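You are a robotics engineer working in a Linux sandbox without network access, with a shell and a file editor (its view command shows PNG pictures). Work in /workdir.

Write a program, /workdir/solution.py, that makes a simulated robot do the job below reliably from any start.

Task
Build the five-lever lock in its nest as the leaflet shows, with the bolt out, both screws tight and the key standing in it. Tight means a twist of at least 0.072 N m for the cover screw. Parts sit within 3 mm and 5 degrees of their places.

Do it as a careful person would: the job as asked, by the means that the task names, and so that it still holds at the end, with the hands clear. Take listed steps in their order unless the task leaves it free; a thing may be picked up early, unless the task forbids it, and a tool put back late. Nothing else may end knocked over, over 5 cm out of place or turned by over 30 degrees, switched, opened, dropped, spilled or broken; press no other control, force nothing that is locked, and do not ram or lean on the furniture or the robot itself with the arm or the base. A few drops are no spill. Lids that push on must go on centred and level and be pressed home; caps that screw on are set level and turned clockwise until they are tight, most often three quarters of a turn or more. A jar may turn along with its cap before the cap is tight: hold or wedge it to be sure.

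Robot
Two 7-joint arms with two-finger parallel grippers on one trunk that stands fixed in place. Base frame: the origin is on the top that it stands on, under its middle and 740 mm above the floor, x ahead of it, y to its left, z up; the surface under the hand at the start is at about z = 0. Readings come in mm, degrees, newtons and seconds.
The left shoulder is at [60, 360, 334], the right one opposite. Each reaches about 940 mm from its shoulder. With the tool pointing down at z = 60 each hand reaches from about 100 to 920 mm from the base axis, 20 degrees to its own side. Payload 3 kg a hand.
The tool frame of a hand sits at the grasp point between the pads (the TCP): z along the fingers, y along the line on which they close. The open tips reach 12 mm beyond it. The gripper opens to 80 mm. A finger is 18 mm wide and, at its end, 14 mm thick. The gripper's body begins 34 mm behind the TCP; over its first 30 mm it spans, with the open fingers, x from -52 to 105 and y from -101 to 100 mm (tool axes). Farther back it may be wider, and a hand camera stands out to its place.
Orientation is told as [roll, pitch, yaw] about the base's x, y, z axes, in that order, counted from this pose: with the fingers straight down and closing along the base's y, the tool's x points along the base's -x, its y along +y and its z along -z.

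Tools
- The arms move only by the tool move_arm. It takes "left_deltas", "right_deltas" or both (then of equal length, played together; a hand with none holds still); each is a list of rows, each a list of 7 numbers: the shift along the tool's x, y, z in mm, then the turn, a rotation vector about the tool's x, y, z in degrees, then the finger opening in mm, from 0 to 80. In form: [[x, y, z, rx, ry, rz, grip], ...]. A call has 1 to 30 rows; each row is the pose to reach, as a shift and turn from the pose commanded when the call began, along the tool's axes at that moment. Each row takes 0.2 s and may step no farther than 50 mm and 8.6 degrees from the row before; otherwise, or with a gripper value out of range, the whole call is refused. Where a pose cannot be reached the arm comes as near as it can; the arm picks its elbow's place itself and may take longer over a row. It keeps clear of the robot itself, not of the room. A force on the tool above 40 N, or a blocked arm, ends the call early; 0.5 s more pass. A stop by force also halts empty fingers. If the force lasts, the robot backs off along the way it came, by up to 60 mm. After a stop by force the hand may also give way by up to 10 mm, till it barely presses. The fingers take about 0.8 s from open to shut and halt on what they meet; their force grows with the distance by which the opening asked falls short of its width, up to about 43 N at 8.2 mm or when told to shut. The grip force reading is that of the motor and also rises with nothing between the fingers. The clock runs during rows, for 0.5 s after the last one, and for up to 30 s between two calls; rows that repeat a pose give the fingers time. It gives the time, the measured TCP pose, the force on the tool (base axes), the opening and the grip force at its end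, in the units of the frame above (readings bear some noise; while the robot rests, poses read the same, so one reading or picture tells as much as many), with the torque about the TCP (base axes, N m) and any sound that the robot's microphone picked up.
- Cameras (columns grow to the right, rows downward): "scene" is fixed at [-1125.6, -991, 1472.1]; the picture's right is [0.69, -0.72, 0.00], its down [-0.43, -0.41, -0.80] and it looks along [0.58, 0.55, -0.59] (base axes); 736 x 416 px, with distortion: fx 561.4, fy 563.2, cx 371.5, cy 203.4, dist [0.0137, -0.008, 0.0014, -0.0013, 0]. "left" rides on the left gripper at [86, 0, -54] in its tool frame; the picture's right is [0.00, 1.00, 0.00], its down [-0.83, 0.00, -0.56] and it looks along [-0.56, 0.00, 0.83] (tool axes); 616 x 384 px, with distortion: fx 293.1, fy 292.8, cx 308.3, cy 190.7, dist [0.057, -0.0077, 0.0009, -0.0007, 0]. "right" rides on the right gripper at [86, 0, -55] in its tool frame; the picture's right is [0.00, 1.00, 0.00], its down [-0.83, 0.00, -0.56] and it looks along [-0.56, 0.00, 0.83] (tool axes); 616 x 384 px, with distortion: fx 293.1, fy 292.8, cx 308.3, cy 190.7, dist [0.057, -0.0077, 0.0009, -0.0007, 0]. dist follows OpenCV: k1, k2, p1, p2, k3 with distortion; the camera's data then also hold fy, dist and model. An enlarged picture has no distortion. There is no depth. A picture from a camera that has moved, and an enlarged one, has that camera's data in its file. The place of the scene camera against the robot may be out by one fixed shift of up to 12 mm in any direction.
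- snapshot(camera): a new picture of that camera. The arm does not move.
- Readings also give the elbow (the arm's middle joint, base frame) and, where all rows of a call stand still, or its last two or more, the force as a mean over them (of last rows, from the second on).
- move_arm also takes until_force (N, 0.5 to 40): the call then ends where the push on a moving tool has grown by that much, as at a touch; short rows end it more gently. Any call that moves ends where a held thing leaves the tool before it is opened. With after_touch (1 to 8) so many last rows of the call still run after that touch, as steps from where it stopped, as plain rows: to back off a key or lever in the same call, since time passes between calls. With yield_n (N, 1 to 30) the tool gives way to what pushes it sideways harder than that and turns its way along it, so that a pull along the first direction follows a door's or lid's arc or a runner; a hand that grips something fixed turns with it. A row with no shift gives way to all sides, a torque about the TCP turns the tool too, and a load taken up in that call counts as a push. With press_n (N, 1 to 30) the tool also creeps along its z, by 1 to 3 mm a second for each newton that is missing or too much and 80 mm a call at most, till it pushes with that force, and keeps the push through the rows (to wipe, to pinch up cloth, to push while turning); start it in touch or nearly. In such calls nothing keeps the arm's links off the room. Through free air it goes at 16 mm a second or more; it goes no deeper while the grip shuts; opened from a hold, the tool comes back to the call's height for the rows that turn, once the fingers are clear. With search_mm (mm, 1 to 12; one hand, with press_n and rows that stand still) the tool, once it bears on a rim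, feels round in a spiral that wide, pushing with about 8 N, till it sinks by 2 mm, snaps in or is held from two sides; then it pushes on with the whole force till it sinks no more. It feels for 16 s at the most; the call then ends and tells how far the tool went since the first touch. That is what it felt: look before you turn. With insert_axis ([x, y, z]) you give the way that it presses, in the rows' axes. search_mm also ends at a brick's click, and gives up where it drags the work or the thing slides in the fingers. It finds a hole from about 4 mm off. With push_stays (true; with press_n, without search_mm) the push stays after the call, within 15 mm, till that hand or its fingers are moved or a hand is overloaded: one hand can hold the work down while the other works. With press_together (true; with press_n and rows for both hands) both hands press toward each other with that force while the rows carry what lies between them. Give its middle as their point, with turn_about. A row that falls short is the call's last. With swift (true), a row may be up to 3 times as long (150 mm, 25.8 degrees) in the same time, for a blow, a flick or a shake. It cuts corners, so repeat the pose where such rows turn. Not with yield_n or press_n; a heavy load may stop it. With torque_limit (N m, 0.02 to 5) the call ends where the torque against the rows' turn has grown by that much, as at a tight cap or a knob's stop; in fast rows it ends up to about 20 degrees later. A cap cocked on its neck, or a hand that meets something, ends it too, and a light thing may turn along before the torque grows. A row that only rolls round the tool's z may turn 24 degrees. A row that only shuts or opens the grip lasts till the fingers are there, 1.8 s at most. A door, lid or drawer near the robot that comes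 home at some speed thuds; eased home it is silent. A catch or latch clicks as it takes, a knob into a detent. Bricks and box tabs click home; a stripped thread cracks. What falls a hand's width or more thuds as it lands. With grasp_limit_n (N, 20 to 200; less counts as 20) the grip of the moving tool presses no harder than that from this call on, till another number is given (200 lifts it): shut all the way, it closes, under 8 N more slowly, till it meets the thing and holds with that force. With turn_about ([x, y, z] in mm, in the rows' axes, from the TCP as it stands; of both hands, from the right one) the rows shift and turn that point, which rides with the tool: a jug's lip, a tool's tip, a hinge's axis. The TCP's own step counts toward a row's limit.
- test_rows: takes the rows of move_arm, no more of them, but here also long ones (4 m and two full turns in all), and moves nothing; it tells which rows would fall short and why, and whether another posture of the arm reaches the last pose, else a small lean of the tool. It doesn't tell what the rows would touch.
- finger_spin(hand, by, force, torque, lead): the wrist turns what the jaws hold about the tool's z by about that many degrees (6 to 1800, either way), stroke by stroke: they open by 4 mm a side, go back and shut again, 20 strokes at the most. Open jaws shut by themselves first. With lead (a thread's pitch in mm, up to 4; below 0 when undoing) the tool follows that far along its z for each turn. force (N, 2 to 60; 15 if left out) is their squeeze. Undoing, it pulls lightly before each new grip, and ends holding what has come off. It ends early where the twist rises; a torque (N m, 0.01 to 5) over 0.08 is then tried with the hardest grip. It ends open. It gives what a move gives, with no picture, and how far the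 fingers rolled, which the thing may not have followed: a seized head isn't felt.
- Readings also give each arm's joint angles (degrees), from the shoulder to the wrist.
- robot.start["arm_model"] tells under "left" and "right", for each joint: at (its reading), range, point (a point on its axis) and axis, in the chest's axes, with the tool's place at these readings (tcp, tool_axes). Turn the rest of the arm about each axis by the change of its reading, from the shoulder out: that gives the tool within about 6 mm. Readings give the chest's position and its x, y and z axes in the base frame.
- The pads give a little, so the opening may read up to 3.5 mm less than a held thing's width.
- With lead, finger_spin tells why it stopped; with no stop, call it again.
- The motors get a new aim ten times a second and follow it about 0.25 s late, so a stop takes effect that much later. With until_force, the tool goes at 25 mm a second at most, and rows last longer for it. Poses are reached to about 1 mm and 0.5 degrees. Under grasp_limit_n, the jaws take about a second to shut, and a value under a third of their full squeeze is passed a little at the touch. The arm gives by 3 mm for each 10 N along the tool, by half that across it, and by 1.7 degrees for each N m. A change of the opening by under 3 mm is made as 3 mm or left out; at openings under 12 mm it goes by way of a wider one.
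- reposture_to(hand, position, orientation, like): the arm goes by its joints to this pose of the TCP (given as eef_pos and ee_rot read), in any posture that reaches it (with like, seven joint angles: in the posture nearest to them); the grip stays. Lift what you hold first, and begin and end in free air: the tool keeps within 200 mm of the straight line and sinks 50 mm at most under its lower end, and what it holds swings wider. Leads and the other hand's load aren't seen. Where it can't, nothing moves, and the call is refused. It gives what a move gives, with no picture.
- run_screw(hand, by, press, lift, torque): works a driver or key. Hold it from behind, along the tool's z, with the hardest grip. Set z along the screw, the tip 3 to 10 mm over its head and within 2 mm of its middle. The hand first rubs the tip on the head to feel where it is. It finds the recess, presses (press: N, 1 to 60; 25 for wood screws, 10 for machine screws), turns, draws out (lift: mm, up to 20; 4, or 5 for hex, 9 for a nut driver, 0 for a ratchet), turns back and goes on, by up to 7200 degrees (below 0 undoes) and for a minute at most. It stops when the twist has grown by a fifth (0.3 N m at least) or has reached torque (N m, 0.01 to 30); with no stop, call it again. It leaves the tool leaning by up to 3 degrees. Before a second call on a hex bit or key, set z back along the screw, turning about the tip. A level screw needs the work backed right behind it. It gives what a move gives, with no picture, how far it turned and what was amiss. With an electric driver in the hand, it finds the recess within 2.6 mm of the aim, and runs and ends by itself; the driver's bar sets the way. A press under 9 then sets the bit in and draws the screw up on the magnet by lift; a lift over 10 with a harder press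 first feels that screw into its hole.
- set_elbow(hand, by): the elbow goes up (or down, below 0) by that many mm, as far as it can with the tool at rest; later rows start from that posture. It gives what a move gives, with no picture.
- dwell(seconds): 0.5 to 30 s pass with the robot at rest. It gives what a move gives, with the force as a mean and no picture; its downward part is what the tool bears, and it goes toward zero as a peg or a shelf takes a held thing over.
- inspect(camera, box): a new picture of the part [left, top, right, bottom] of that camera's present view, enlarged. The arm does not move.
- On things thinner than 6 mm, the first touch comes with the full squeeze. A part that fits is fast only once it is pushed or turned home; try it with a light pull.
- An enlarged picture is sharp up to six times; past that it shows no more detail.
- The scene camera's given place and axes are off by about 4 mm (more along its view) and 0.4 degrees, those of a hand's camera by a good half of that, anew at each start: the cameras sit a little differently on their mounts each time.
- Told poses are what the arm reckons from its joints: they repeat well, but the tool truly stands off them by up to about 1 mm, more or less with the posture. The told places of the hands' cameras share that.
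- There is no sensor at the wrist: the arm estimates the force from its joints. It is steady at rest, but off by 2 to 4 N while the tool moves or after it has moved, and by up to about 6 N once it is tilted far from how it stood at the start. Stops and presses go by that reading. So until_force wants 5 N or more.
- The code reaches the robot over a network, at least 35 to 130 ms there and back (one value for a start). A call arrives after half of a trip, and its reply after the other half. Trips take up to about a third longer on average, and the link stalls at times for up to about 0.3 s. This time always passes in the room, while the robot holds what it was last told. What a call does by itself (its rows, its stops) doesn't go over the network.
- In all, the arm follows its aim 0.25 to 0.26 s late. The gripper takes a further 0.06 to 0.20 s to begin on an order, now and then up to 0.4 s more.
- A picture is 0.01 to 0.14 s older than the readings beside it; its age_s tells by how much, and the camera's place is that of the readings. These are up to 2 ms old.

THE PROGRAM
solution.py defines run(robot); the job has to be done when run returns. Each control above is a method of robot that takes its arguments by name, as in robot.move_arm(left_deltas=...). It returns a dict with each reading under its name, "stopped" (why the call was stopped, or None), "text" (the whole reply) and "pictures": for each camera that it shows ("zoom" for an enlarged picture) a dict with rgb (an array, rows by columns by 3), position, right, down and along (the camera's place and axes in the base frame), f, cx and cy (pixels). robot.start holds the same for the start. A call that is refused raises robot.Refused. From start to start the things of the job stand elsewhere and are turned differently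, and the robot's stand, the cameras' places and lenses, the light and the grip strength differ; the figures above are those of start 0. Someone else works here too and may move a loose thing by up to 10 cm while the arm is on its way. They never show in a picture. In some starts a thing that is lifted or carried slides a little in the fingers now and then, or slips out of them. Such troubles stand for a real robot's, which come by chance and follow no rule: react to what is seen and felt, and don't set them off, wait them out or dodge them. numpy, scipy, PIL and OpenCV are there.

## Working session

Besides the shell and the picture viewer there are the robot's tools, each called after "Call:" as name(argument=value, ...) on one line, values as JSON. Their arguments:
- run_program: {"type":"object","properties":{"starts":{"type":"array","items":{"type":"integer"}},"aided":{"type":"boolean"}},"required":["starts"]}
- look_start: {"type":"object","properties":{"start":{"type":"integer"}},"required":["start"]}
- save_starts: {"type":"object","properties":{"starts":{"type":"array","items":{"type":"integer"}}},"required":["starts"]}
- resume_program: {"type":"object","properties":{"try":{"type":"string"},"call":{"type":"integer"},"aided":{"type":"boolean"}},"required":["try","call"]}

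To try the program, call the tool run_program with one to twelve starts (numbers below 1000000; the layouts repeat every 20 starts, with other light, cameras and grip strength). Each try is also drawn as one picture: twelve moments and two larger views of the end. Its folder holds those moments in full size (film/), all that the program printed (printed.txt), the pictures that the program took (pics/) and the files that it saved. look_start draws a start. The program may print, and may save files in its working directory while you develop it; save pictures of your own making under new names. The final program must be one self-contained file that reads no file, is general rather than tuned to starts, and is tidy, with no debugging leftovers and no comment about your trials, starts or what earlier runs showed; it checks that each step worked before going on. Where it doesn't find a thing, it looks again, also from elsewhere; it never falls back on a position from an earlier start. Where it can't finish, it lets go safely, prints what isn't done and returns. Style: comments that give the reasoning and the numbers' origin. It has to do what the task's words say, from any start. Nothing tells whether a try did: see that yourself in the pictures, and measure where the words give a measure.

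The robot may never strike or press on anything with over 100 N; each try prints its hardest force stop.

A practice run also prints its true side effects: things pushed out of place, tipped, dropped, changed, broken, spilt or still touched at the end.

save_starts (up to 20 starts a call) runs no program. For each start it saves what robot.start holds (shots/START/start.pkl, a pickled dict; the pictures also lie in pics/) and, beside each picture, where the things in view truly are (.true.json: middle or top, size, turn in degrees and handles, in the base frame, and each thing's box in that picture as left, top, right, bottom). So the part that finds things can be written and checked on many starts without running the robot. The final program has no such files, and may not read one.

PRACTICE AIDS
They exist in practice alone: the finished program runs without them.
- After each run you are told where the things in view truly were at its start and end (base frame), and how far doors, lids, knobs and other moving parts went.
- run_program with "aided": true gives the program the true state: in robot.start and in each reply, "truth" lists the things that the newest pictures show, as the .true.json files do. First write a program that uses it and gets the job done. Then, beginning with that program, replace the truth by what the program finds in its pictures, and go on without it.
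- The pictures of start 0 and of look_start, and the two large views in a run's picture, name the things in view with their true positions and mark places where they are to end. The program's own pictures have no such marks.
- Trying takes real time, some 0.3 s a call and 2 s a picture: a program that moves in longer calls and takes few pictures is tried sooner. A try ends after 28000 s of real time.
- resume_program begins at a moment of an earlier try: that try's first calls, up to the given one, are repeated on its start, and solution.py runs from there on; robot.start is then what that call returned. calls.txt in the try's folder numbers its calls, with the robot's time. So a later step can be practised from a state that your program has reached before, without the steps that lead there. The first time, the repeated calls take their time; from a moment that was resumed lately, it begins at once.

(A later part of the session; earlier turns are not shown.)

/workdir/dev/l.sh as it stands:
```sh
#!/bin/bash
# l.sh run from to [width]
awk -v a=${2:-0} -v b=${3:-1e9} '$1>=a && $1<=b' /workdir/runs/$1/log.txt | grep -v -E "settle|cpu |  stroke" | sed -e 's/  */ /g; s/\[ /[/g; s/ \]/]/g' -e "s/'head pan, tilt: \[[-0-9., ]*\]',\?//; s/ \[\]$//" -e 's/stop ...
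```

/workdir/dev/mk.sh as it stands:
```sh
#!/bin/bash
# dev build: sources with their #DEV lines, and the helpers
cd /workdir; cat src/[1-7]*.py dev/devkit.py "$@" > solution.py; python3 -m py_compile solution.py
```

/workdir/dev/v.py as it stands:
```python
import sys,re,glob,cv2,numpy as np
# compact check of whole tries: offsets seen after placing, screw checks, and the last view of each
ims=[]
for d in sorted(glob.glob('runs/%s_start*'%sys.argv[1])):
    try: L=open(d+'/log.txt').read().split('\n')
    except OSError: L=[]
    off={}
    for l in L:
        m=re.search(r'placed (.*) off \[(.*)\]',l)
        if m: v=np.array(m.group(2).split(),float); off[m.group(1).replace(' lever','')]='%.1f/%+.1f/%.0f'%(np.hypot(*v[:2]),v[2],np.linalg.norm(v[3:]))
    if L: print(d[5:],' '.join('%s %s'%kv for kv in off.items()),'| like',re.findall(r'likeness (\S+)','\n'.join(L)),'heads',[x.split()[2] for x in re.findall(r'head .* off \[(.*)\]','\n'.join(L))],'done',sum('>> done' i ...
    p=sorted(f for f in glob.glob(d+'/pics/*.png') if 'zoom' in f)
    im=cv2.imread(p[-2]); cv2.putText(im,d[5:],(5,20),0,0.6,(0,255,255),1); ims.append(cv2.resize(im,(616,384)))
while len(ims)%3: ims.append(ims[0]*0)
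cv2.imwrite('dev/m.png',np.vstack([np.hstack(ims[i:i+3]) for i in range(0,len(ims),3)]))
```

View /workdir/runs/069_start241/film.png

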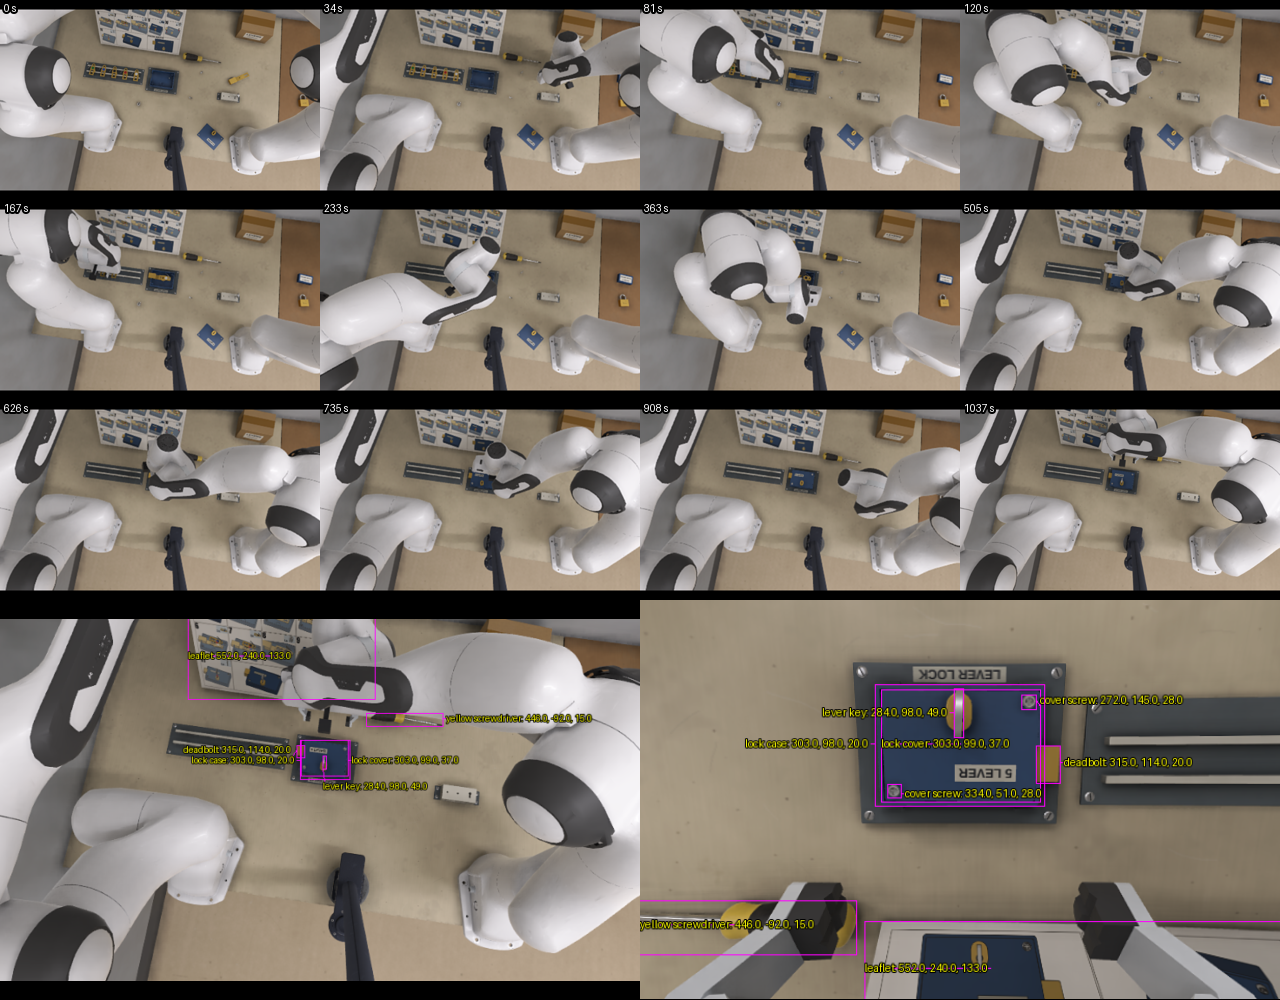

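```bash
cd /workdir && ls runs/069_start241 | head; ls runs/069_start241/pics | grep png | wc -l; grep -n "was stopped" src/*.py; sed -n 120,204p src/50_hand.py
```

```text
calls.txt
film
film.png
pics
printed.txt
solution.py
144
src/50_hand.py:195:            raise Trouble('the %s arm was stopped' % self.side)
src/60_find.py:117:                raise Trouble('the %s arm was stopped on its way' % hand.side)
    def body(self, T, opening, loaded=True):
        """Padded points on the hand, its wrist and its load, with the tool at T."""
        points = [moved(T, hand_skin(round(opening))), padded([self.wrist(T)], 58)]
        if self.part and loaded:
            points.append(padded(apply(T @ self.held, self.part.shape.points[::3]), 0))
        return np.concatenate(points)

    def links(self, joints):
        """Padded points along the forearm; the elbow's housing stands out by 110 mm."""
        _, _, bend, elbow, wrist, _, _ = self.arm.place(joints)[1]
        return np.c_[[bend, *np.linspace(elbow, wrist, 6)], [110, *np.linspace(110, 60, 6)]]

    def arc_way(self, A, B, height, pace, sag=0):
        """Poses from above A to above B, at least so high, round the shoulder and within the wrist's range.

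        Halfway they are drawn in toward the shoulder by sag.
        """
        a, b = self.polar(A), self.polar(B)
        a[2], b[2] = max(a[2], height), max(b[2], height)
        length = math.hypot(math.radians(b[0] - a[0]) * max(a[1], b[1]), *(b - a)[1:3], 3 * sag)
        angle = math.hypot(b[0] - a[0] + self.sign * (b[3] - a[3]), *(b - a)[4:])
        n = max(1, math.ceil(length / pace), math.ceil(angle / (pace / 5)))
        inward = -sag * np.eye(6)[1]
        return [self.from_polar(a + (b - a) * t + inward * math.sin(math.pi * t)) for t in np.linspace(0, 1, n + 1)]

    def can_follow(self, poses):
        """Ask the controller whether the arm gets through these poses."""
        poses = [poses[round(i)] for i in np.linspace(0, len(poses) - 1, min(30, len(poses)))]
        try:
            text = self.call('test_rows', **self.rows(poses, [self.opening] * len(poses)))['text']
        except Trouble:
            log('   refused')  #DEV
            return False
        if 'every row is in reach' not in text: log('   test', self.side, text[:230].replace('\n', ' '))  #DEV
        return 'every row is in reach' in text

    # -- moving

    def rows(self, poses, openings):
        """The argument of move_arm for these poses in the base frame."""
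        rows, spin = [], np.zeros(3)
        for T, opening in zip(poses, openings):
            v = to_six(inv(self.aim) @ T)
            long_way = v[3:] * (1 - 360 / max(np.linalg.norm(v[3:]), 1))  # a turn may go on past 180 degrees
            spin = min(v[3:], long_way, key=lambda r: np.linalg.norm(r - spin))
            rows.append([float(a) for a in (*v[:3], *spin, opening)])
        return {self.side + '_deltas': rows}

    def play(self, poses, openings=None, **options):
        """Run rows through these poses, 20 a call so that no call turns the tool by 180 degrees.

        Returns whether the last pose was reached.
        """
        openings = np.clip(np.broadcast_to(self.opening if openings is None else openings, len(poses)), 0, 80)
        for i in range(0, len(poses), 20):
            self.read(self.call('move_arm', **self.rows(poses[i:i + 20], openings[i:i + 20]), **options))
            self.aim, self.opening = poses[i:i + 20][-1], openings[i:i + 20][-1]
            off, angle = apart(self.aim, self.pose)
            if self.reply['stopped'] or off > 3 or angle > 1.5: show(self, '   !')  #DEV
            if self.reply['stopped'] or off > 2.5 or angle > 1:  # beyond the arm's usual 1 mm and 0.5 degrees
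                self.aim = self.pose
            if self.part and self.gap < self.grip_width - 2.5:
                self.part.pose, self.part.sure = self.pose @ self.held, False
                lost, self.part = self.part, None
                raise Trouble('the %s slipped out of the fingers' % lost.name)
            self.halted = bool(self.reply['stopped']) or off > 8 or angle > 3
            if self.halted:
                return False
        return True

    def move(self, target, pace=40.0, **options):
        return self.play(steps(self.aim, target, pace), **options)

    def go(self, target, pace=40.0):
        if not self.move(target, pace):
            raise Trouble('the %s arm was stopped' % self.side)

    def rise(self, dz, pace=15.0):
        self.go(raised(self.aim, dz), pace)

    def grip(self, opening, **options):
        self.play([self.aim] * 3, opening, **options)

    def settle(self, T, within):
        """Go to T and work off what the joints' friction leaves sideways (about 0.5 mm a move)."""
```

```bash
cd /workdir && cp solution.py dev/final_v1.py && dev/mk.sh
```

```text
(no output)
```

Call:
run_program(starts=[241,246,253,256,257,258])

```text
start 241: the program ran to its end; ended at 731 s after 509 calls; force stops 0; side effects: none; picture: runs/070_start241/film.png
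truly, at the start (base frame, mm): deadbolt middle [372.0, -292.0, 9.0], turned -58.0 degrees; red-dot lever middle [310.0, 298.0, 13.0], turned 2.0 degrees; green-dot lever middle [310.0, 467.0, 13.0], turned -3.0 degrees; white-dot lever middle [310.0, 241.0, 13.0], turned 1.0 degrees; blue-dot lever middle [310.0, 413.0, 13.0], turned -1.0 degrees; black-dot lever middle [310.0, 354.0, 13.0], turned 3.0 degrees; keyhole curtain middle [164.0, 197.0, 9.0], turned 74.0 degrees; lock cover middle [57.0, -175.0, 7.0], turned 55.0 degrees; lever key middle [266.0, -273.0, 41.0], turned -90.0 degrees; cover screw middle [377.0, -99.0, 4.0], turned -43.0 degrees; leaflet middle [552.0, 240.0, 133.0], turned -91.0 degrees; stock carton middle [650.0, -340.0, 45.0], turned -95.0 degrees; yellow screwdriver middle [446.0, -92.0, 15.0], turned -91.0 degrees
truly, at the end (base frame, mm): deadbolt middle [316.0, 113.0, 20.0], turned -90.0 degrees; lock cover middle [304.0, 97.0, 37.0], turned -90.0 degrees; lever key middle [285.0, 97.0, 49.0], turned -90.0 degrees; cover screw middle [272.0, 145.0, 28.0], turned -128.0 degrees; cover screw middle [334.0, 51.0, 28.0], turned -55.0 degrees; lock case middle [303.0, 98.0, 20.0], turned -90.0 degrees; leaflet middle [552.0, 240.0, 133.0], turned -91.0 degrees; yellow screwdriver middle [446.0, -92.0, 15.0], turned -91.0 degrees

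start 246: the program ran to its end; ended at 903 s after 593 calls; force stops 0; side effects: none; picture: runs/070_start246/film.png
truly, at the start (base frame, mm): deadbolt middle [421.0, 88.0, 9.0], turned -145.0 degrees; red-dot lever middle [310.0, 248.0, 13.0], turned 2.0 degrees; green-dot lever middle [310.0, 417.0, 13.0], turned -3.0 degrees; white-dot lever middle [310.0, 191.0, 13.0], turned 1.0 degrees; blue-dot lever middle [310.0, 363.0, 13.0], turned -1.0 degrees; black-dot lever middle [310.0, 304.0, 13.0], turned 3.0 degrees; keyhole curtain middle [148.0, -11.0, 9.0], turned 159.0 degrees; lock cover middle [289.0, -139.0, 7.0], turned -173.0 degrees; lever key middle [266.0, -323.0, 41.0], turned -90.0 degrees; cover screw middle [319.0, -108.0, 6.0], turned -167.0 degrees; cover screw middle [211.0, -201.0, 3.0], turned -49.0 degrees; yellow screwdriver middle [466.0, -147.0, 15.0], turned -93.0 degrees; leaflet middle [606.0, 210.0, 133.0], turned -85.0 degrees; lock case middle [303.0, 48.0, 20.0], turned -90.0 degrees; stock carton middle [650.0, -390.0, 45.0], turned -95.0 degrees
truly, at the end (base frame, mm): deadbolt middle [316.0, 63.0, 20.0], turned -90.0 degrees; lock cover middle [303.0, 48.0, 37.0], turned -90.0 degrees; lever key middle [284.0, 46.0, 49.0], turned -90.0 degrees; lock case middle [303.0, 48.0, 20.0], turned -90.0 degrees; yellow screwdriver middle [466.0, -147.0, 15.0], turned -93.0 degrees; leaflet middle [606.0, 210.0, 133.0], turned -85.0 degrees; white box inner wall middle [353.0, -816.0, 2.0], turned to -0.0 degrees (shut 90.0, open 0.0); white box wall top middle [353.0, -845.0, 2.0], turned to -0.0 degrees (shut 90.0, open 0.0); white box front wall middle [353.0, -875.0, 2.0], turned to -0.0 degrees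 (shut 90.0, open 0.0); white box right front ear middle [240.0, -876.0, 2.0], turned to -0.0 degrees (shut 90.0, open 0.0); white box left front ear middle [466.0, -876.0, 2.0], turned to -0.0 degrees (shut 90.0, open 0.0)
truly, parts that move: white box inner wall turns from 90 (shut) to 0 (open) degrees: -0 at the start, -0 to -0 on the way, -0 at the end; white box wall top turns from 90 (shut) to 0 (open) degrees: -0 at the start, -0 to -0 on the way, -0 at the end; white box front wall turns from 90 (shut) to 0 (open) degrees: -0 at the start, -0 to -0 on the way, -0 at the end; white box right front ear turns from 90 (shut) to 0 (open) degrees: -0 at the start, -0 to -0 on the way, -0 at the end; white box left front ear turns from 90 (shut) to 0 (open) degrees: -0 at the start, -0 to -0 on the way, -0 at the end
the left arm was stopped

start 253: the program ran to its end; ended at 922 s after 644 calls; force stops 0; side effects: none; picture: runs/070_start253/film.png
truly, at the start (base frame, mm): deadbolt middle [256.0, -80.0, 9.0], turned -105.0 degrees; red-dot lever middle [307.0, 299.0, 13.0], turned -1.0 degrees; green-dot lever middle [310.0, 468.0, 13.0], turned -3.0 degrees; white-dot lever middle [309.0, 238.0, 13.0], turned 7.0 degrees; blue-dot lever middle [310.0, 413.0, 13.0], turned -1.0 degrees; black-dot lever middle [310.0, 354.0, 13.0], turned 3.0 degrees; keyhole curtain middle [202.0, 200.0, 9.0], turned -86.0 degrees; lock cover middle [380.0, -62.0, 7.0], turned -81.0 degrees; lever key middle [266.0, -273.0, 41.0], turned -90.0 degrees; cover screw middle [240.0, -359.0, 4.0], turned -106.0 degrees; cover screw middle [268.0, -34.0, 22.0], turned -61.0 degrees; leaflet middle [509.0, 328.0, 133.0], turned -88.0 degrees;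 yellow screwdriver middle [544.0, -65.0, 15.0], turned -66.0 degrees; stock carton middle [650.0, -340.0, 45.0], turned -95.0 degrees
truly, at the end (base frame, mm): deadbolt middle [315.0, 113.0, 20.0], turned -90.0 degrees; red-dot lever middle [321.0, 87.0, 15.0], turned -89.0 degrees; green-dot lever middle [319.0, 87.0, 17.0], turned -89.0 degrees; white-dot lever middle [320.0, 87.0, 19.0], turned -89.0 degrees; blue-dot lever middle [321.0, 87.0, 22.0], turned -89.0 degrees; black-dot lever middle [320.0, 87.0, 24.0], turned -89.0 degrees; lock cover middle [303.0, 98.0, 37.0], turned -90.0 degrees; lever key middle [284.0, 97.0, 49.0], turned -92.0 degrees; cover screw middle [272.0, 145.0, 28.0], turned -57.0 degrees; cover screw middle [334.0, 51.0, 28.0], turned -3.0 degrees; lock case middle [303.0, 98.0, 20.0], turned -90.0 degrees; leaflet middle [509.0, 328.0, 133.0], turned -88.0 degrees; yellow screwdriver middle [544.0, -65.0, 15.0], turned -66.0 degrees
the first screw does not look seated
the key does not look seated
the key does not look seated

start 256: the program ran to its end; ended at 953 s after 608 calls; force stops 0; side effects: none; picture: runs/070_start256/film.png
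truly, at the start (base frame, mm): deadbolt middle [151.0, -233.0, 9.0], turned -26.0 degrees; red-dot lever middle [310.0, 248.0, 13.0], turned 2.0 degrees; green-dot lever middle [310.0, 417.0, 13.0], turned -3.0 degrees; white-dot lever middle [306.0, 191.0, 13.0], turned 2.0 degrees; blue-dot lever middle [310.0, 363.0, 13.0], turned -1.0 degrees; black-dot lever middle [310.0, 304.0, 13.0], turned 3.0 degrees; keyhole curtain middle [134.0, -56.0, 9.0], turned 47.0 degrees; lock cover middle [358.0, -234.0, 7.0], turned -61.0 degrees; lever key middle [266.0, -323.0, 41.0], turned -90.0 degrees; leaflet middle [576.0, 303.0, 133.0], turned -106.0 degrees; stock carton middle [650.0, -390.0, 45.0], turned -95.0 degrees; yellow screwdriver middle [511.0, -82.0, 15.0], turned -69.0 degrees; lock case middle [303.0, 48.0, 20.0], turned -90.0 degrees
truly, at the end (base frame, mm): deadbolt middle [316.0, 63.0, 20.0], turned -90.0 degrees; lock cover middle [304.0, 48.0, 37.0], turned -90.0 degrees; lock case middle [303.0, 48.0, 20.0], turned -90.0 degrees; yellow screwdriver middle [511.0, -82.0, 15.0], turned -69.0 degrees; leaflet middle [576.0, 303.0, 133.0], turned -106.0 degrees; white box inner wall middle [353.0, -816.0, 2.0], turned to -0.0 degrees (shut 90.0, open 0.0); white box wall top middle [353.0, -845.0, 2.0], turned to -0.0 degrees (shut 90.0, open 0.0); white box front wall middle [353.0, -875.0, 2.0], turned to -0.0 degrees (shut 90.0, open 0.0); white box right front ear middle [240.0, -876.0, 2.0], turned to -0.0 degrees (shut 90.0, open 0.0); steel stool middle [200.0, 100.0, -415.0], turned 110.0 degrees; white box left front ear middle [466.0, -876.0, 2.0], turned to -0.0 degrees (shut 90.0, open 0.0)
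truly, parts that move: white box inner wall turns from 90 (shut) to 0 (open) degrees: -0 at the start, -0 to -0 on the way, -0 at the end; white box wall top turns from 90 (shut) to 0 (open) degrees: -0 at the start, -0 to -0 on the way, -0 at the end; white box front wall turns from 90 (shut) to 0 (open) degrees: -0 at the start, -0 to -0 on the way, -0 at the end; white box left front ear turns from 90 (shut) to 0 (open) degrees: -0 at the start, -0 to -0 on the way, -0 at the end; white box right front ear turns from 90 (shut) to 0 (open) degrees: -0 at the start, -0 to -0 on the way, -0 at the end
the first screw lies another way round

start 257: the program ran to its end; ended at 2964 s after 2094 calls; force stops 0; side effects: none; picture: runs/070_start257/film.png
truly, at the start (base frame, mm): deadbolt middle [98.0, -94.0, 9.0], turned 158.0 degrees; red-dot lever middle [310.0, 148.0, 13.0], turned 2.0 degrees; green-dot lever middle [310.0, 317.0, 13.0], turned -3.0 degrees; white-dot lever middle [310.0, 91.0, 13.0], turned 1.0 degrees; blue-dot lever middle [310.0, 263.0, 13.0], turned -1.0 degrees; black-dot lever middle [310.0, 204.0, 13.0], turned 3.0 degrees; keyhole curtain middle [404.0, -71.0, 9.0], turned -91.0 degrees; lock cover middle [339.0, -337.0, 7.0], turned -78.0 degrees; lever key middle [266.0, -423.0, 41.0], turned -90.0 degrees; cover screw middle [186.0, -366.0, 3.0], turned -72.0 degrees; cover screw middle [193.0, -165.0, 4.0], turned 119.0 degrees; leaflet middle [594.0, 120.0, 133.0], turned -98.0 degrees; yellow screwdriver middle [461.0, -238.0, 15.0], turned -97.0 degrees; stock carton middle [650.0, -490.0, 45.0], turned -95.0 degrees; lock case middle [303.0, -52.0, 20.0], turned -90.0 degrees
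truly, at the end (base frame, mm): deadbolt middle [315.0, -37.0, 20.0], turned -90.0 degrees; lock cover middle [304.0, -52.0, 37.0], turned -90.0 degrees; lever key middle [267.0, -424.0, 41.0], turned -89.0 degrees; cover screw middle [164.0, -331.0, 4.0], turned -102.0 degrees; cover screw middle [334.0, -99.0, 33.0], turned 164.0 degrees; brass padlock middle [303.0, -768.0, 9.0], turned -82.0 degrees; key packet middle [413.0, -775.0, 9.0], turned -96.0 degrees; white box inner wall middle [353.0, -916.0, 2.0], turned to -0.0 degrees (shut 90.0, open 0.0); white box wall top middle [353.0, -945.0, 2.0], turned to -0.0 degrees (shut 90.0, open 0.0)
truly, parts that move: white box inner wall turns from 90 (shut) to 0 (open) degrees: -0 at the start, -0 to -0 on the way, -0 at the end; white box wall top turns from 90 (shut) to 0 (open) degrees: -0 at the start, -0 to -0 on the way, -0 at the end
the first screw slipped out of the fingers
the right arm was stopped on its way
the right arm was stopped
the right arm was stopped
no hand can grasp the second screw
no hand can grasp the second screw
no hand can grasp the second screw
no hand can grasp the second screw
no hand can grasp the second screw
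no hand can grasp the second screw
no hand can grasp the second screw
no hand can grasp the second screw
no hand can grasp the second screw
no hand can grasp the second screw
no hand can grasp the second screw
no hand can grasp the second screw
no hand can grasp the second screw
no hand can grasp the second screw
no hand can grasp the second screw
no hand can grasp the second screw
no hand can grasp the second screw
no hand can grasp the second screw
no hand can grasp the second screw
could not put in the second screw
not done: put in the second screw, tighten the first screw, tighten the second screw, put in the key, check the bolt

start 258: the program ran to its end; ended at 725 s after 497 calls; force stops 0; side effects: none; picture: runs/070_start258/film.png
truly, at the start (base frame, mm): deadbolt middle [174.0, -70.0, 9.0], turned 2.0 degrees; red-dot lever middle [310.0, 248.0, 13.0], turned 2.0 degrees; green-dot lever middle [310.0, 417.0, 13.0], turned -3.0 degrees; white-dot lever middle [317.0, 186.0, 13.0], turned 0.0 degrees; blue-dot lever middle [310.0, 363.0, 13.0], turned -1.0 degrees; black-dot lever middle [310.0, 304.0, 13.0], turned 3.0 degrees; keyhole curtain middle [283.0, -67.0, 9.0], turned -18.0 degrees; lock cover middle [262.0, -165.0, 7.0], turned 89.0 degrees; lever key middle [266.0, -323.0, 41.0], turned -90.0 degrees; cover screw middle [233.0, -405.0, 4.0], turned 109.0 degrees; cover screw middle [187.0, 39.0, 4.0], turned 55.0 degrees; leaflet middle [546.0, 275.0, 133.0], turned -76.0 degrees; yellow screwdriver middle [508.0, -106.0, 15.0], turned -82.0 degrees; lock case middle [303.0, 48.0, 20.0], turned -90.0 degrees; stock carton middle [650.0, -390.0, 45.0], turned -95.0 degrees
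truly, at the end (base frame, mm): deadbolt middle [315.0, 63.0, 20.0], turned -90.0 degrees; lock cover middle [304.0, 48.0, 37.0], turned -90.0 degrees; lever key middle [284.0, 47.0, 49.0], turned -89.0 degrees; cover screw middle [272.0, 95.0, 28.0], turned 172.0 degrees; lock case middle [303.0, 48.0, 20.0], turned -90.0 degrees; yellow screwdriver middle [508.0, -106.0, 15.0], turned -82.0 degrees; leaflet middle [546.0, 275.0, 133.0], turned -76.0 degrees; white box inner wall middle [353.0, -816.0, 2.0], turned to -0.0 degrees (shut 90.0, open 0.0); white box wall top middle [353.0, -845.0, 2.0], turned to -0.0 degrees (shut 90.0, open 0.0); white box front wall middle [353.0, -875.0, 2.0], turned to -0.0 degrees (shut 90.0, open 0.0); white box right front ear middle [240.0, -876.0, 2.0], turned to -0.0 degrees (shut 90.0, open 0.0); white box left front ear middle [466.0, -876.0, 2.0], turned to -0.0 degrees (shut 90.0, open 0.0)
truly, parts that move: white box inner wall turns from 90 (shut) to 0 (open) degrees: -0 at the start, -0 to -0 on the way, -0 at the end; white box wall top turns from 90 (shut) to 0 (open) degrees: -0 at the start, -0 to -0 on the way, -0 at the end; white box front wall turns from 90 (shut) to 0 (open) degrees: -0 at the start, -0 to -0 on the way, -0 at the end; white box right front ear turns from 90 (shut) to 0 (open) degrees: -0 at the start, -0 to -0 on the way, -0 at the end; white box left front ear turns from 90 (shut) to 0 (open) degrees: -0 at the start, -0 to -0 on the way, -0 at the end
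the first screw does not look seated
```

```bash
cd /workdir; python3 dev/v.py 070 | cut -c1-330; grep -n "=====" runs/070_start257/log.txt | cut -c1-80 | tail -4
```

```text
070_start241 bolt 0.7/-0.3/0 red 0.7/+0.7/2 green 0.2/+0.3/2 white 0.4/+0.1/2 blue 0.4/+0.2/2 black 0.4/-0.2/2 curtain 0.1/+0.2/0 cover 0.5/+0.0/0 first screw 0.5/-0.3/1 second screw 0.1/-0.3/0 key 0.4/+1.5/0 | like ['0.99', '0.99'] heads ['4.96', '1.36', '0.02', '0.07', '5.06', '1.36', '0.16', '0.34'] done 14
070_start246 bolt 1.1/-0.6/1 red 0.4/+0.7/2 green 0.3/+0.8/2 white 0.2/+0.8/2 blue 0.7/+1.0/2 black 0.4/-0.1/2 curtain 0.6/-0.2/0 cover 0.5/+0.1/0 first screw 0.2/-0.3/0 second screw 0.8/+0.0/1 key 0.6/+0.3/0 | like ['0.99', '0.99'] heads ['5.01', '1.38', '-0.14', '0.08', '5.26', '1.68', '0.18', '0.15'] done 14
070_start253 bolt 0.7/-0.4/0 red 1.2/+0.2/1 green 1.0/+0.6/2 white 0.9/+0.7/2 blue 0.3/+0.3/2 black 0.5/+0.1/2 curtain 0.0/-0.1/0 cover 0.3/-0.1/0 first screw 0.3/-0.1/5 second screw 0.2/+0.0/0 key 0.4/-0.1/3 | like ['0.99', '0.96'] heads ['4.96', '1.82', '0.06', '0.3', '5.17', '1.69', '0.18', '0.14'] done 14
070_start256 bolt 0.8/-0.3/1 red 0.6/+0.1/2 green 0.1/+0.0/2 white 0.1/-0.4/2 blue 0.4/-0.2/2 black 0.3/-0.3/2 curtain 0.1/-0.4/0 cover 0.5/+0.0/0 first screw 0.5/+0.0/0 second screw 0.4/-0.1/3 key 0.4/+0.5/1 | like ['0.99', '0.99'] heads ['4.9', '1.77', '0.11', '0.05', '5.34', '2.03', '0.61', '0.31'] done 14
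070_start257 bolt 0.8/-0.5/1 red 0.5/+0.7/2 green 0.3/+0.6/2 white 0.3/+0.8/2 blue 0.7/+0.3/2 black 0.5/-0.0/2 curtain 0.3/-0.3/0 cover 0.6/+0.2/0 first screw 0.7/-0.5/0 | like [] heads [] done 9
070_start258 bolt 1.1/-0.5/0 red 1.0/-0.0/2 green 0.3/+0.3/1 white 0.2/+0.3/1 blue 0.6/+1.1/2 black 0.4/+0.3/2 curtain 0.1/+0.1/0 cover 0.2/-0.2/0 first screw 1.8/-0.1/3 second screw 0.3/+0.0/1 key 0.6/-0.0/1 | like ['0.98', '0.99'] heads ['4.86', '1.84', '-0.12', '0.12', '5.31', '1.85', '0.17', '0.17'] done 14
117: 244.3 ===== put in curtain t 244.3
134: 280.6 ===== put in cover t 280.6
161: 357.3 ===== put in first screw t 357.3
192: 456.0 ===== put in second screw t 456.0
```

View /workdir/dev/m.png

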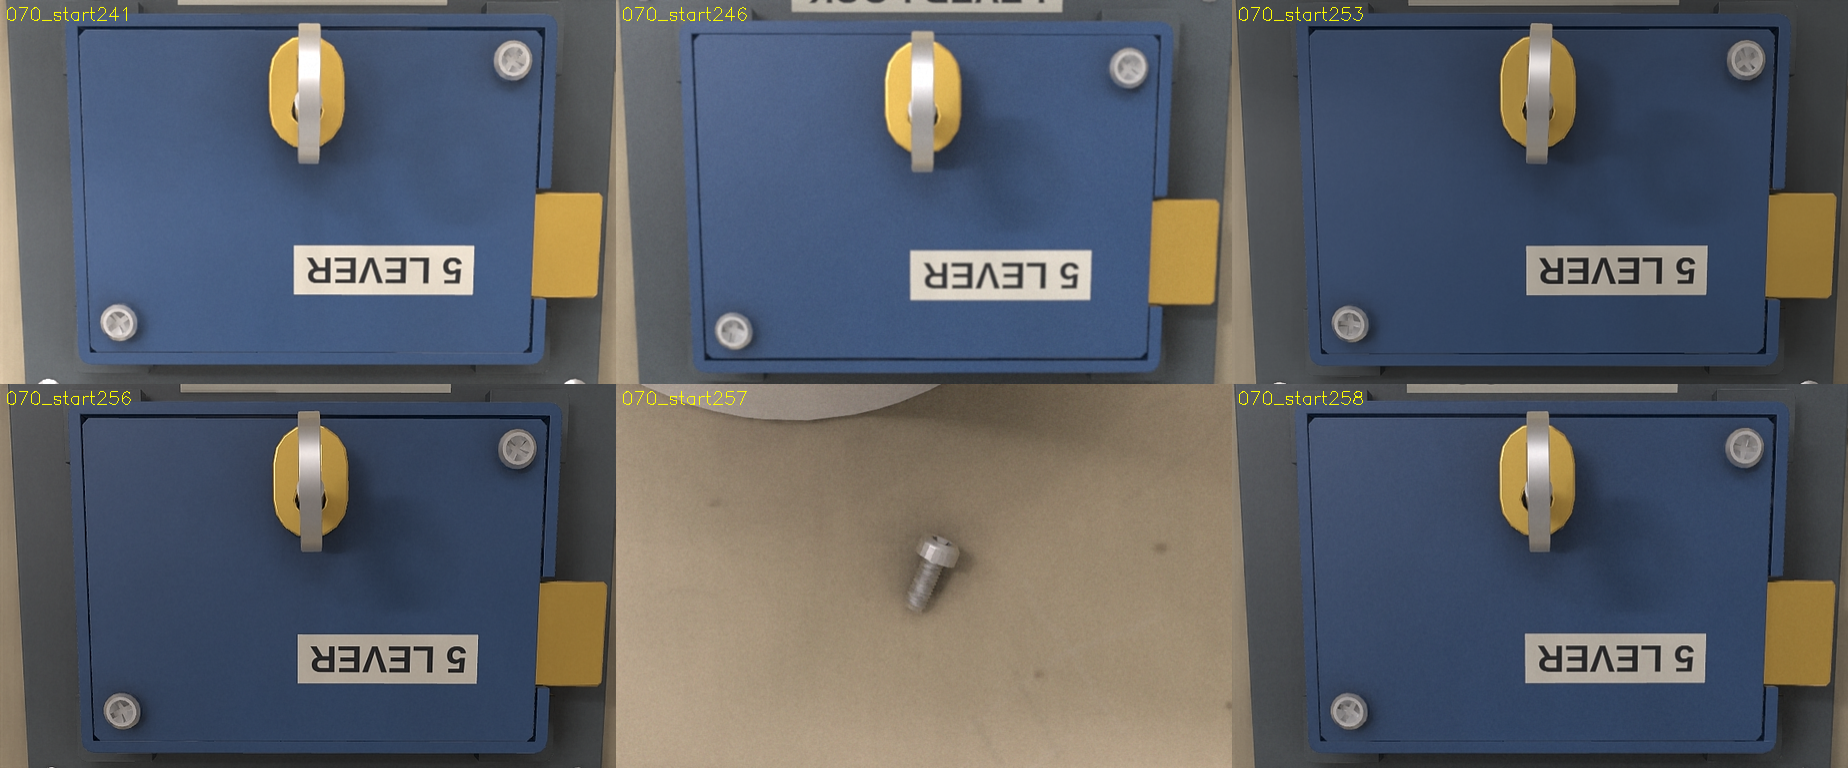

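```bash
cd /workdir && dev/l.sh 070_start257 456 1250 170 | grep -v "uneasy\|   test\|foretold" | head -90; dev/l.sh 070_start257 456 1250 170 | grep -c "   test\| test "
```

```text
 456.0 068_first_screw q 0.91 [333.03 -99.42 36.74 -0. -0.15 -89.86] 
 456.0 placed first screw off [0.67 -0.21 -0.45 -0.05 -0.17 -0.03]
 456.0 >> done: put in the first screw
 456.0 ===== put in second screw t 456.0
 456.0 plan second screw left hold (0, 0, 1.5) pitch -15 yaw 175 -> -30 lean 15 cost 13.6 room 2.0 2.4 [313.29 -271.9 4.5 20.13 75.12 -25.31]
 476.7 test left  row 11, 12, 13, 14, 15, 16, 17 (row 11: meets the other arm; short by 48.0 mm;AP)
 476.7 test left  row 11, 12, 13, 14, 15 (row 11: meets the other arm; short by 48.0 mm
 476.7 plan second screw left hold (0, 0, 1.5) pitch -15 yaw -163 -> -8 lean 15 cost 19.9 room 2.0 2.4 [313.29 -271.9 4.5 20.13 75.12 -25.31]
 476.7 test left  row 12, 13, 14, 15, 16, 17, 18, 19, 20, 21, 22, 23, 24, 25, 26, 27, 28 (row 12: meets the other arm; short by 56.0 mm;AP)
 476.7 test left  row 12, 13, 14, 15, 16 (row 12: meets the other arm; short by 56.0 mm
 476.7 plan second screw left hold (0, 0, 1.5) pitch -15 yaw 175 -> -30 lean 15 cost 15.8 room 2.0 2.4 [313.29 -271.9 4.5 20.13 75.12 -25.31]
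 476.7 test left  row 11, 12, 13, 14, 15, 16, 17 (row 11: meets the other arm; short by 48.0 mm;AP)
 476.7 test left  row 11, 12, 13, 14, 15 (row 11: meets the other arm; short by 48.0 mm
 476.7 plan second screw left hold (0, 0, 1.5) pitch -15 yaw -163 -> -8 lean 15 cost 22.2 room 2.0 2.4 [313.29 -271.9 4.5 20.13 75.12 -25.31]
 476.7 test left  row 12, 13, 14, 15, 16, 17, 18, 19, 20, 21, 22, 23, 24, 25, 26, 27, 28 (row 12: meets the other arm; short by 56.0 mm;AP)
 476.7 test left  row 12, 13, 14, 15, 16 (row 12: meets the other arm; short by 56.0 mm
 476.7 drag second screw right [array([0., 54., 0.])] from [181. -320.32 23.42] yaw 7 lean 53 80 1.5
 510.1 ! right [181. -320.7 23.1] miss [-0.62 -0.22 2.56] F [0.3, 0.7, 0.0] gap 79.9 0.0 q [-13 20 20 165 -7 49 10] ["TOUCH row 9
 510.1 pressed right [181. -320.7 23.1] miss [0. 0. 0.] F [0.3, 0.7, 0.0] gap 79.9 0.0 q [-13 20 20 165 -7 49 10] ["TOUCH row 9
 517.1 slid right [180.3 -266.4 21.4] miss [-0.7 0.3 -0.2] F [1.1, 0.4, -0.1] gap 79.9 0.1 q [-10 23 27 162 0 49 13]
 521.8 limber right 0.6 [-11. 17. 31. 164. 4. 53. 11.] [24. 14. 1. 163. 16. 55. 1.] 
 525.4 069_round_second_screw truth
 525.4 spot 0.17 [181.36 -363.75 0.]
 525.4 070_second_screw q 0.70 [181.29 -363.57 0.02 -101.1 17.85 125.21] 
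 533.1 071_second_screw_stereo q 0.70 [181.36 -363.51 1.35 -100.76 19.37 126.66] flat
 533.1 look_round 1.52
 533.1 plan second screw left hold (0, 0, 1.5) pitch -15 yaw -180 -> -8 lean 15 cost 21.3 room 1.4 2.4 [313.29 -271.9 4.5 20.13 75.12 -25.31]
 551.0 test left  row 11, 12, 13, 14, 15, 16, 17, 18, 21, 22, 23, 24, 25, 26, 27, 28 (row 11: meets the robot's body; short by 29.0 mm;AP)
 551.0 test left  row 11, 12, 13, 14, 15 (row 11: meets the robot's body; short by 29.0 mm
 551.0 plan second screw left hold (0, 0, 1.5) pitch -15 yaw -180 -> -8 lean 15 cost 23.5 room 1.4 2.4 [313.29 -271.9 4.5 20.13 75.12 -25.31]
 551.0 test left  row 11, 12, 13, 14, 15, 16, 17, 18, 21, 22, 23, 24, 25, 26, 27, 28 (row 11: meets the robot's body; short by 29.0 mm;AP)
 551.0 test left  row 11, 12, 13, 14, 15 (row 11: meets the robot's body; short by 29.0 mm
 551.0 test left  row 11 (row 11: meets the other arm; short by 15.0 mm;AP)
 551.0 drag second screw left [array([46.77, 27. , 0.])] from [206.5 -318.56 23.35] yaw -30 lean 32 80 1.5
 574.1 limber left 0.6 [-7. -27. 15. 133. 6. 80. -2.] [10. -26. 0. 133. 0. 80. 4.] 
 585.9 ! left [207. -319.8 22.5] miss [0.5 -1.24 3.21] F [-0.8, 0.6, 4.3] gap 79.6 0.1 q [60 71 23 54 0 81 43]
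 585.9 pressed left [207. -319.8 22.5] miss [0. 0. 0.] F [-0.8, 0.6, 4.3] gap 79.6 0.1 q [60 71 23 54 0 81 43]
 590.5 ! left [238.7 -300.1 17.8] miss [-0.03 1.38 -3.2] F [-0.1, -1.0, 0.3] gap 79.6 0.1 q [57 69 22 58 -1 80 40]
 593.1 slid left [253.2 -292.8 21.] miss [-0.57 0. 0.] F [0.1, -2.4, -1.5] gap 79.6 0.0 q [55 68 22 59 -1 80 39]
 597.8 072_round_second_screw truth
 597.8 spot 0.16 [183.45 -359.6 0.]
 597.8 073_second_screw q 0.69 [183.22 -359.6 8.55 -97.18 28.39 114.44] 
 604.5 074_second_screw_stereo q 0.70 [183.08 -359.51 4.31 -94.15 28.44 118.29] flat
 604.5 look_round 1.49
 604.5 plan second screw left hold (0, 0, 1.5) pitch -15 yaw 168 -> 172 lean 15 cost 20.1 room 2.1 2.4 [306.71 -268.1 4.5 -96.17 25.77 120.91]
 604.5 test left  row 5, 6, 7, 8, 9, 10, 11, 12, 13, 14, 15, 16, 17, 18 (row 5: meets the other arm; short by 5.0 mm;AP)
 604.5 test left  row 5, 6, 7, 8, 9, 10, 11, 12, 13 (row 5: meets the other arm; short by 5.0 mm
 604.5 plan second screw left hold (0, 0, 1.5) pitch -15 yaw 168 -> 172 lean 15 cost 21.8 room 2.1 2.4 [306.71 -268.1 4.5 -96.17 25.77 120.91]
 604.5 test left  row 5, 6, 7, 8, 9, 10, 11, 12, 13, 14, 15, 16, 17, 18 (row 5: meets the other arm; short by 5.0 mm;AP)
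 604.5 test left  row 5, 6, 7, 8, 9, 10, 11, 12, 13 (row 5: meets the other arm; short by 5.0 mm
 604.5 test left  row 4, 5 (row 4: meets the robot's body; short by 5.0 mm;AP)
 604.5 drag second screw left [array([27. , 46.77, 0.])] from [197.47 -310.77 24.13] yaw -15 lean 39 80 1.5
 638.4 ! left [197.4 -311.8 23.5] miss [-0.07 -1.03 3.35] F [1.2, -1.2, 0.7] gap 79.6 0.1 q [55 67 24 64 9 74 50] ["TOUCH row 10
 638.4 pressed left [197.4 -311.8 23.5] miss [0. 0. 0.] F [1.2, -1.2, 0.7] gap 79.6 0.1 q [55 67 24 64 9 74 50] ["TOUCH row 10
 645.7 slid left [224.2 -263.9 22.2] miss [-0.2 1.13 0.2] F [0.0, -1.9, -1.0] gap 79.6 0.1 q [50 60 24 78 10 70 46]
 651.4 075_round_second_screw truth
 651.4 spot 0.17 [185.83 -354.62 0.]
 651.4 076_second_screw q 0.70 [185.55 -354.26 3.58 -94.81 32.97 117.22] 
 657.9 077_second_screw_stereo q 0.69 [185.34 -354.28 5.3 -93.04 29.79 116.96] flat
 657.9 look_round 1.48
 657.9 plan second screw left hold (0, 0, 1.5) pitch -15 yaw 166 -> 172 lean 15 cost 19.4 room 2.5 2.4 [306.71 -268.1 4.5 -96.17 25.77 120.91]
 657.9 test left  row 4, 5, 6, 7, 8, 9, 10, 11, 12, 13, 14, 15 (row 4: meets the other arm; short by 6.0 mm;AP)
 657.9 test left  row 4, 5, 6, 7, 8, 9, 10, 11, 12, 13 (row 4: meets the other arm; short by 6.0 mm
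 657.9 plan second screw left hold (0, 0, 1.5) pitch -15 yaw 166 -> 172 lean 15 cost 21.1 room 2.5 2.4 [306.71 -268.1 4.5 -96.17 25.77 120.91]
 657.9 test left  row 4, 5, 6, 7, 8, 9, 10, 11, 12, 13, 14, 15 (row 4: meets the other arm; short by 6.0 mm;AP)
 657.9 test left  row 4, 5, 6, 7, 8, 9, 10, 11, 12, 13 (row 4: meets the other arm; short by 6.0 mm
 657.9 drag second screw left [array([46.77, 27. , 0.])] from [188.37 -308.81 24.3] yaw 0 lean 46 80 1.5
 691.6 ! left [188.9 -309.7 24.] miss [0.21 -0.18 3.49] F [2.8, -1.9, -0.2] gap 79.6 0.2 q [51 64 26 74 20 66 55] ["TOUCH row 9
 691.6 pressed left [188.9 -309.7 24.] miss [0. 0. 0.] F [2.8, -1.9, -0.2] gap 79.6 0.2 q [51 64 26 74 20 66 55] ["TOUCH row 9
 699.0 slid left [235.5 -281.1 22.5] miss [-0.17 1.6 0.] F [0.6, -1.9, -2.2] gap 79.6 0.1 q [47 62 25 77 20 68 52]
 703.8 078_round_second_screw truth
 703.8 spot 0.18 [188.35 -354.06 0.]
 703.8 079_second_screw q 0.72 [187.21 -353.27 4.42 -91.6 34.8 113.86] 
 709.4 080_second_screw_stereo q 0.71 [187.07 -353.21 4.33 -90.39 33. 113.6] flat
 709.4 look_round 1.50
 709.4 plan second screw left hold (0, 0, 1.5) pitch -15 yaw 162 -> 172 lean 15 cost 19.8 room 2.1 2.4 [306.71 -268.1 4.5 -96.17 25.77 120.91]
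 709.4 test left  row 4, 5, 6, 7, 8, 9, 10, 11, 12, 13, 14, 15 (row 4: meets the other arm; short by 3.0 mm;AP)
 709.4 test left  row 4, 5, 6, 7, 8, 9, 10, 11, 12, 13 (row 4: meets the other arm; short by 3.0 mm
 709.4 plan second screw left hold (0, 0, 1.5) pitch -15 yaw 162 -> 172 lean 15 cost 21.5 room 2.1 2.4 [306.71 -268.1 4.5 -96.17 25.77 120.91]
 709.4 test left  row 4, 5, 6, 7, 8, 9, 10, 11, 12, 13, 14, 15 (row 4: meets the other arm; short by 3.0 mm;AP)
 709.4 test left  row 4, 5, 6, 7, 8, 9, 10, 11, 12, 13 (row 4: meets the other arm; short by 3.0 mm
 709.4 test left  row 6, 7 (row 6: meets the robot's body; short by 26.0 mm
 709.4 test left  row 3, 4, 5 (row 3: meets the robot's body; short by 5.0 mm;AP)
 745.4 test right  row 11, 12 (row 11: meets the robot's body; short by 22.0 mm;AP)
 745.4 drag second screw left [array([8.5 , -14.72, 0.])] from [198.42 -290.87 14.95] yaw -22 lean 32 80 -1
 762.9 ! left [198.5 -291. 15.5] miss [1.65 -0.32 3.15] F [0.8, -0.8, 0.3] gap 79.6 0.0 q [56 62 23 73 4 69 47] ["TOUCH row 8
 762.9 pressed left [198.5 -291. 15.5] miss [0. 0. 0.] F [0.8, -0.8, 0.3] gap 79.6 0.0 q [56 62 23 73 4 69 47] ["TOUCH row 8
 765.8 slid left [206.7 -305.1 16.2] miss [-0.3 0.62 -0.3] F [1.1, 0.1, -0.7] gap 79.6 0.1 q [57 66 23 66 3 73 47]
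 770.5 081_round_second_screw truth
 770.5 spot 0.19 [189.48 -361.47 0.]
246
```

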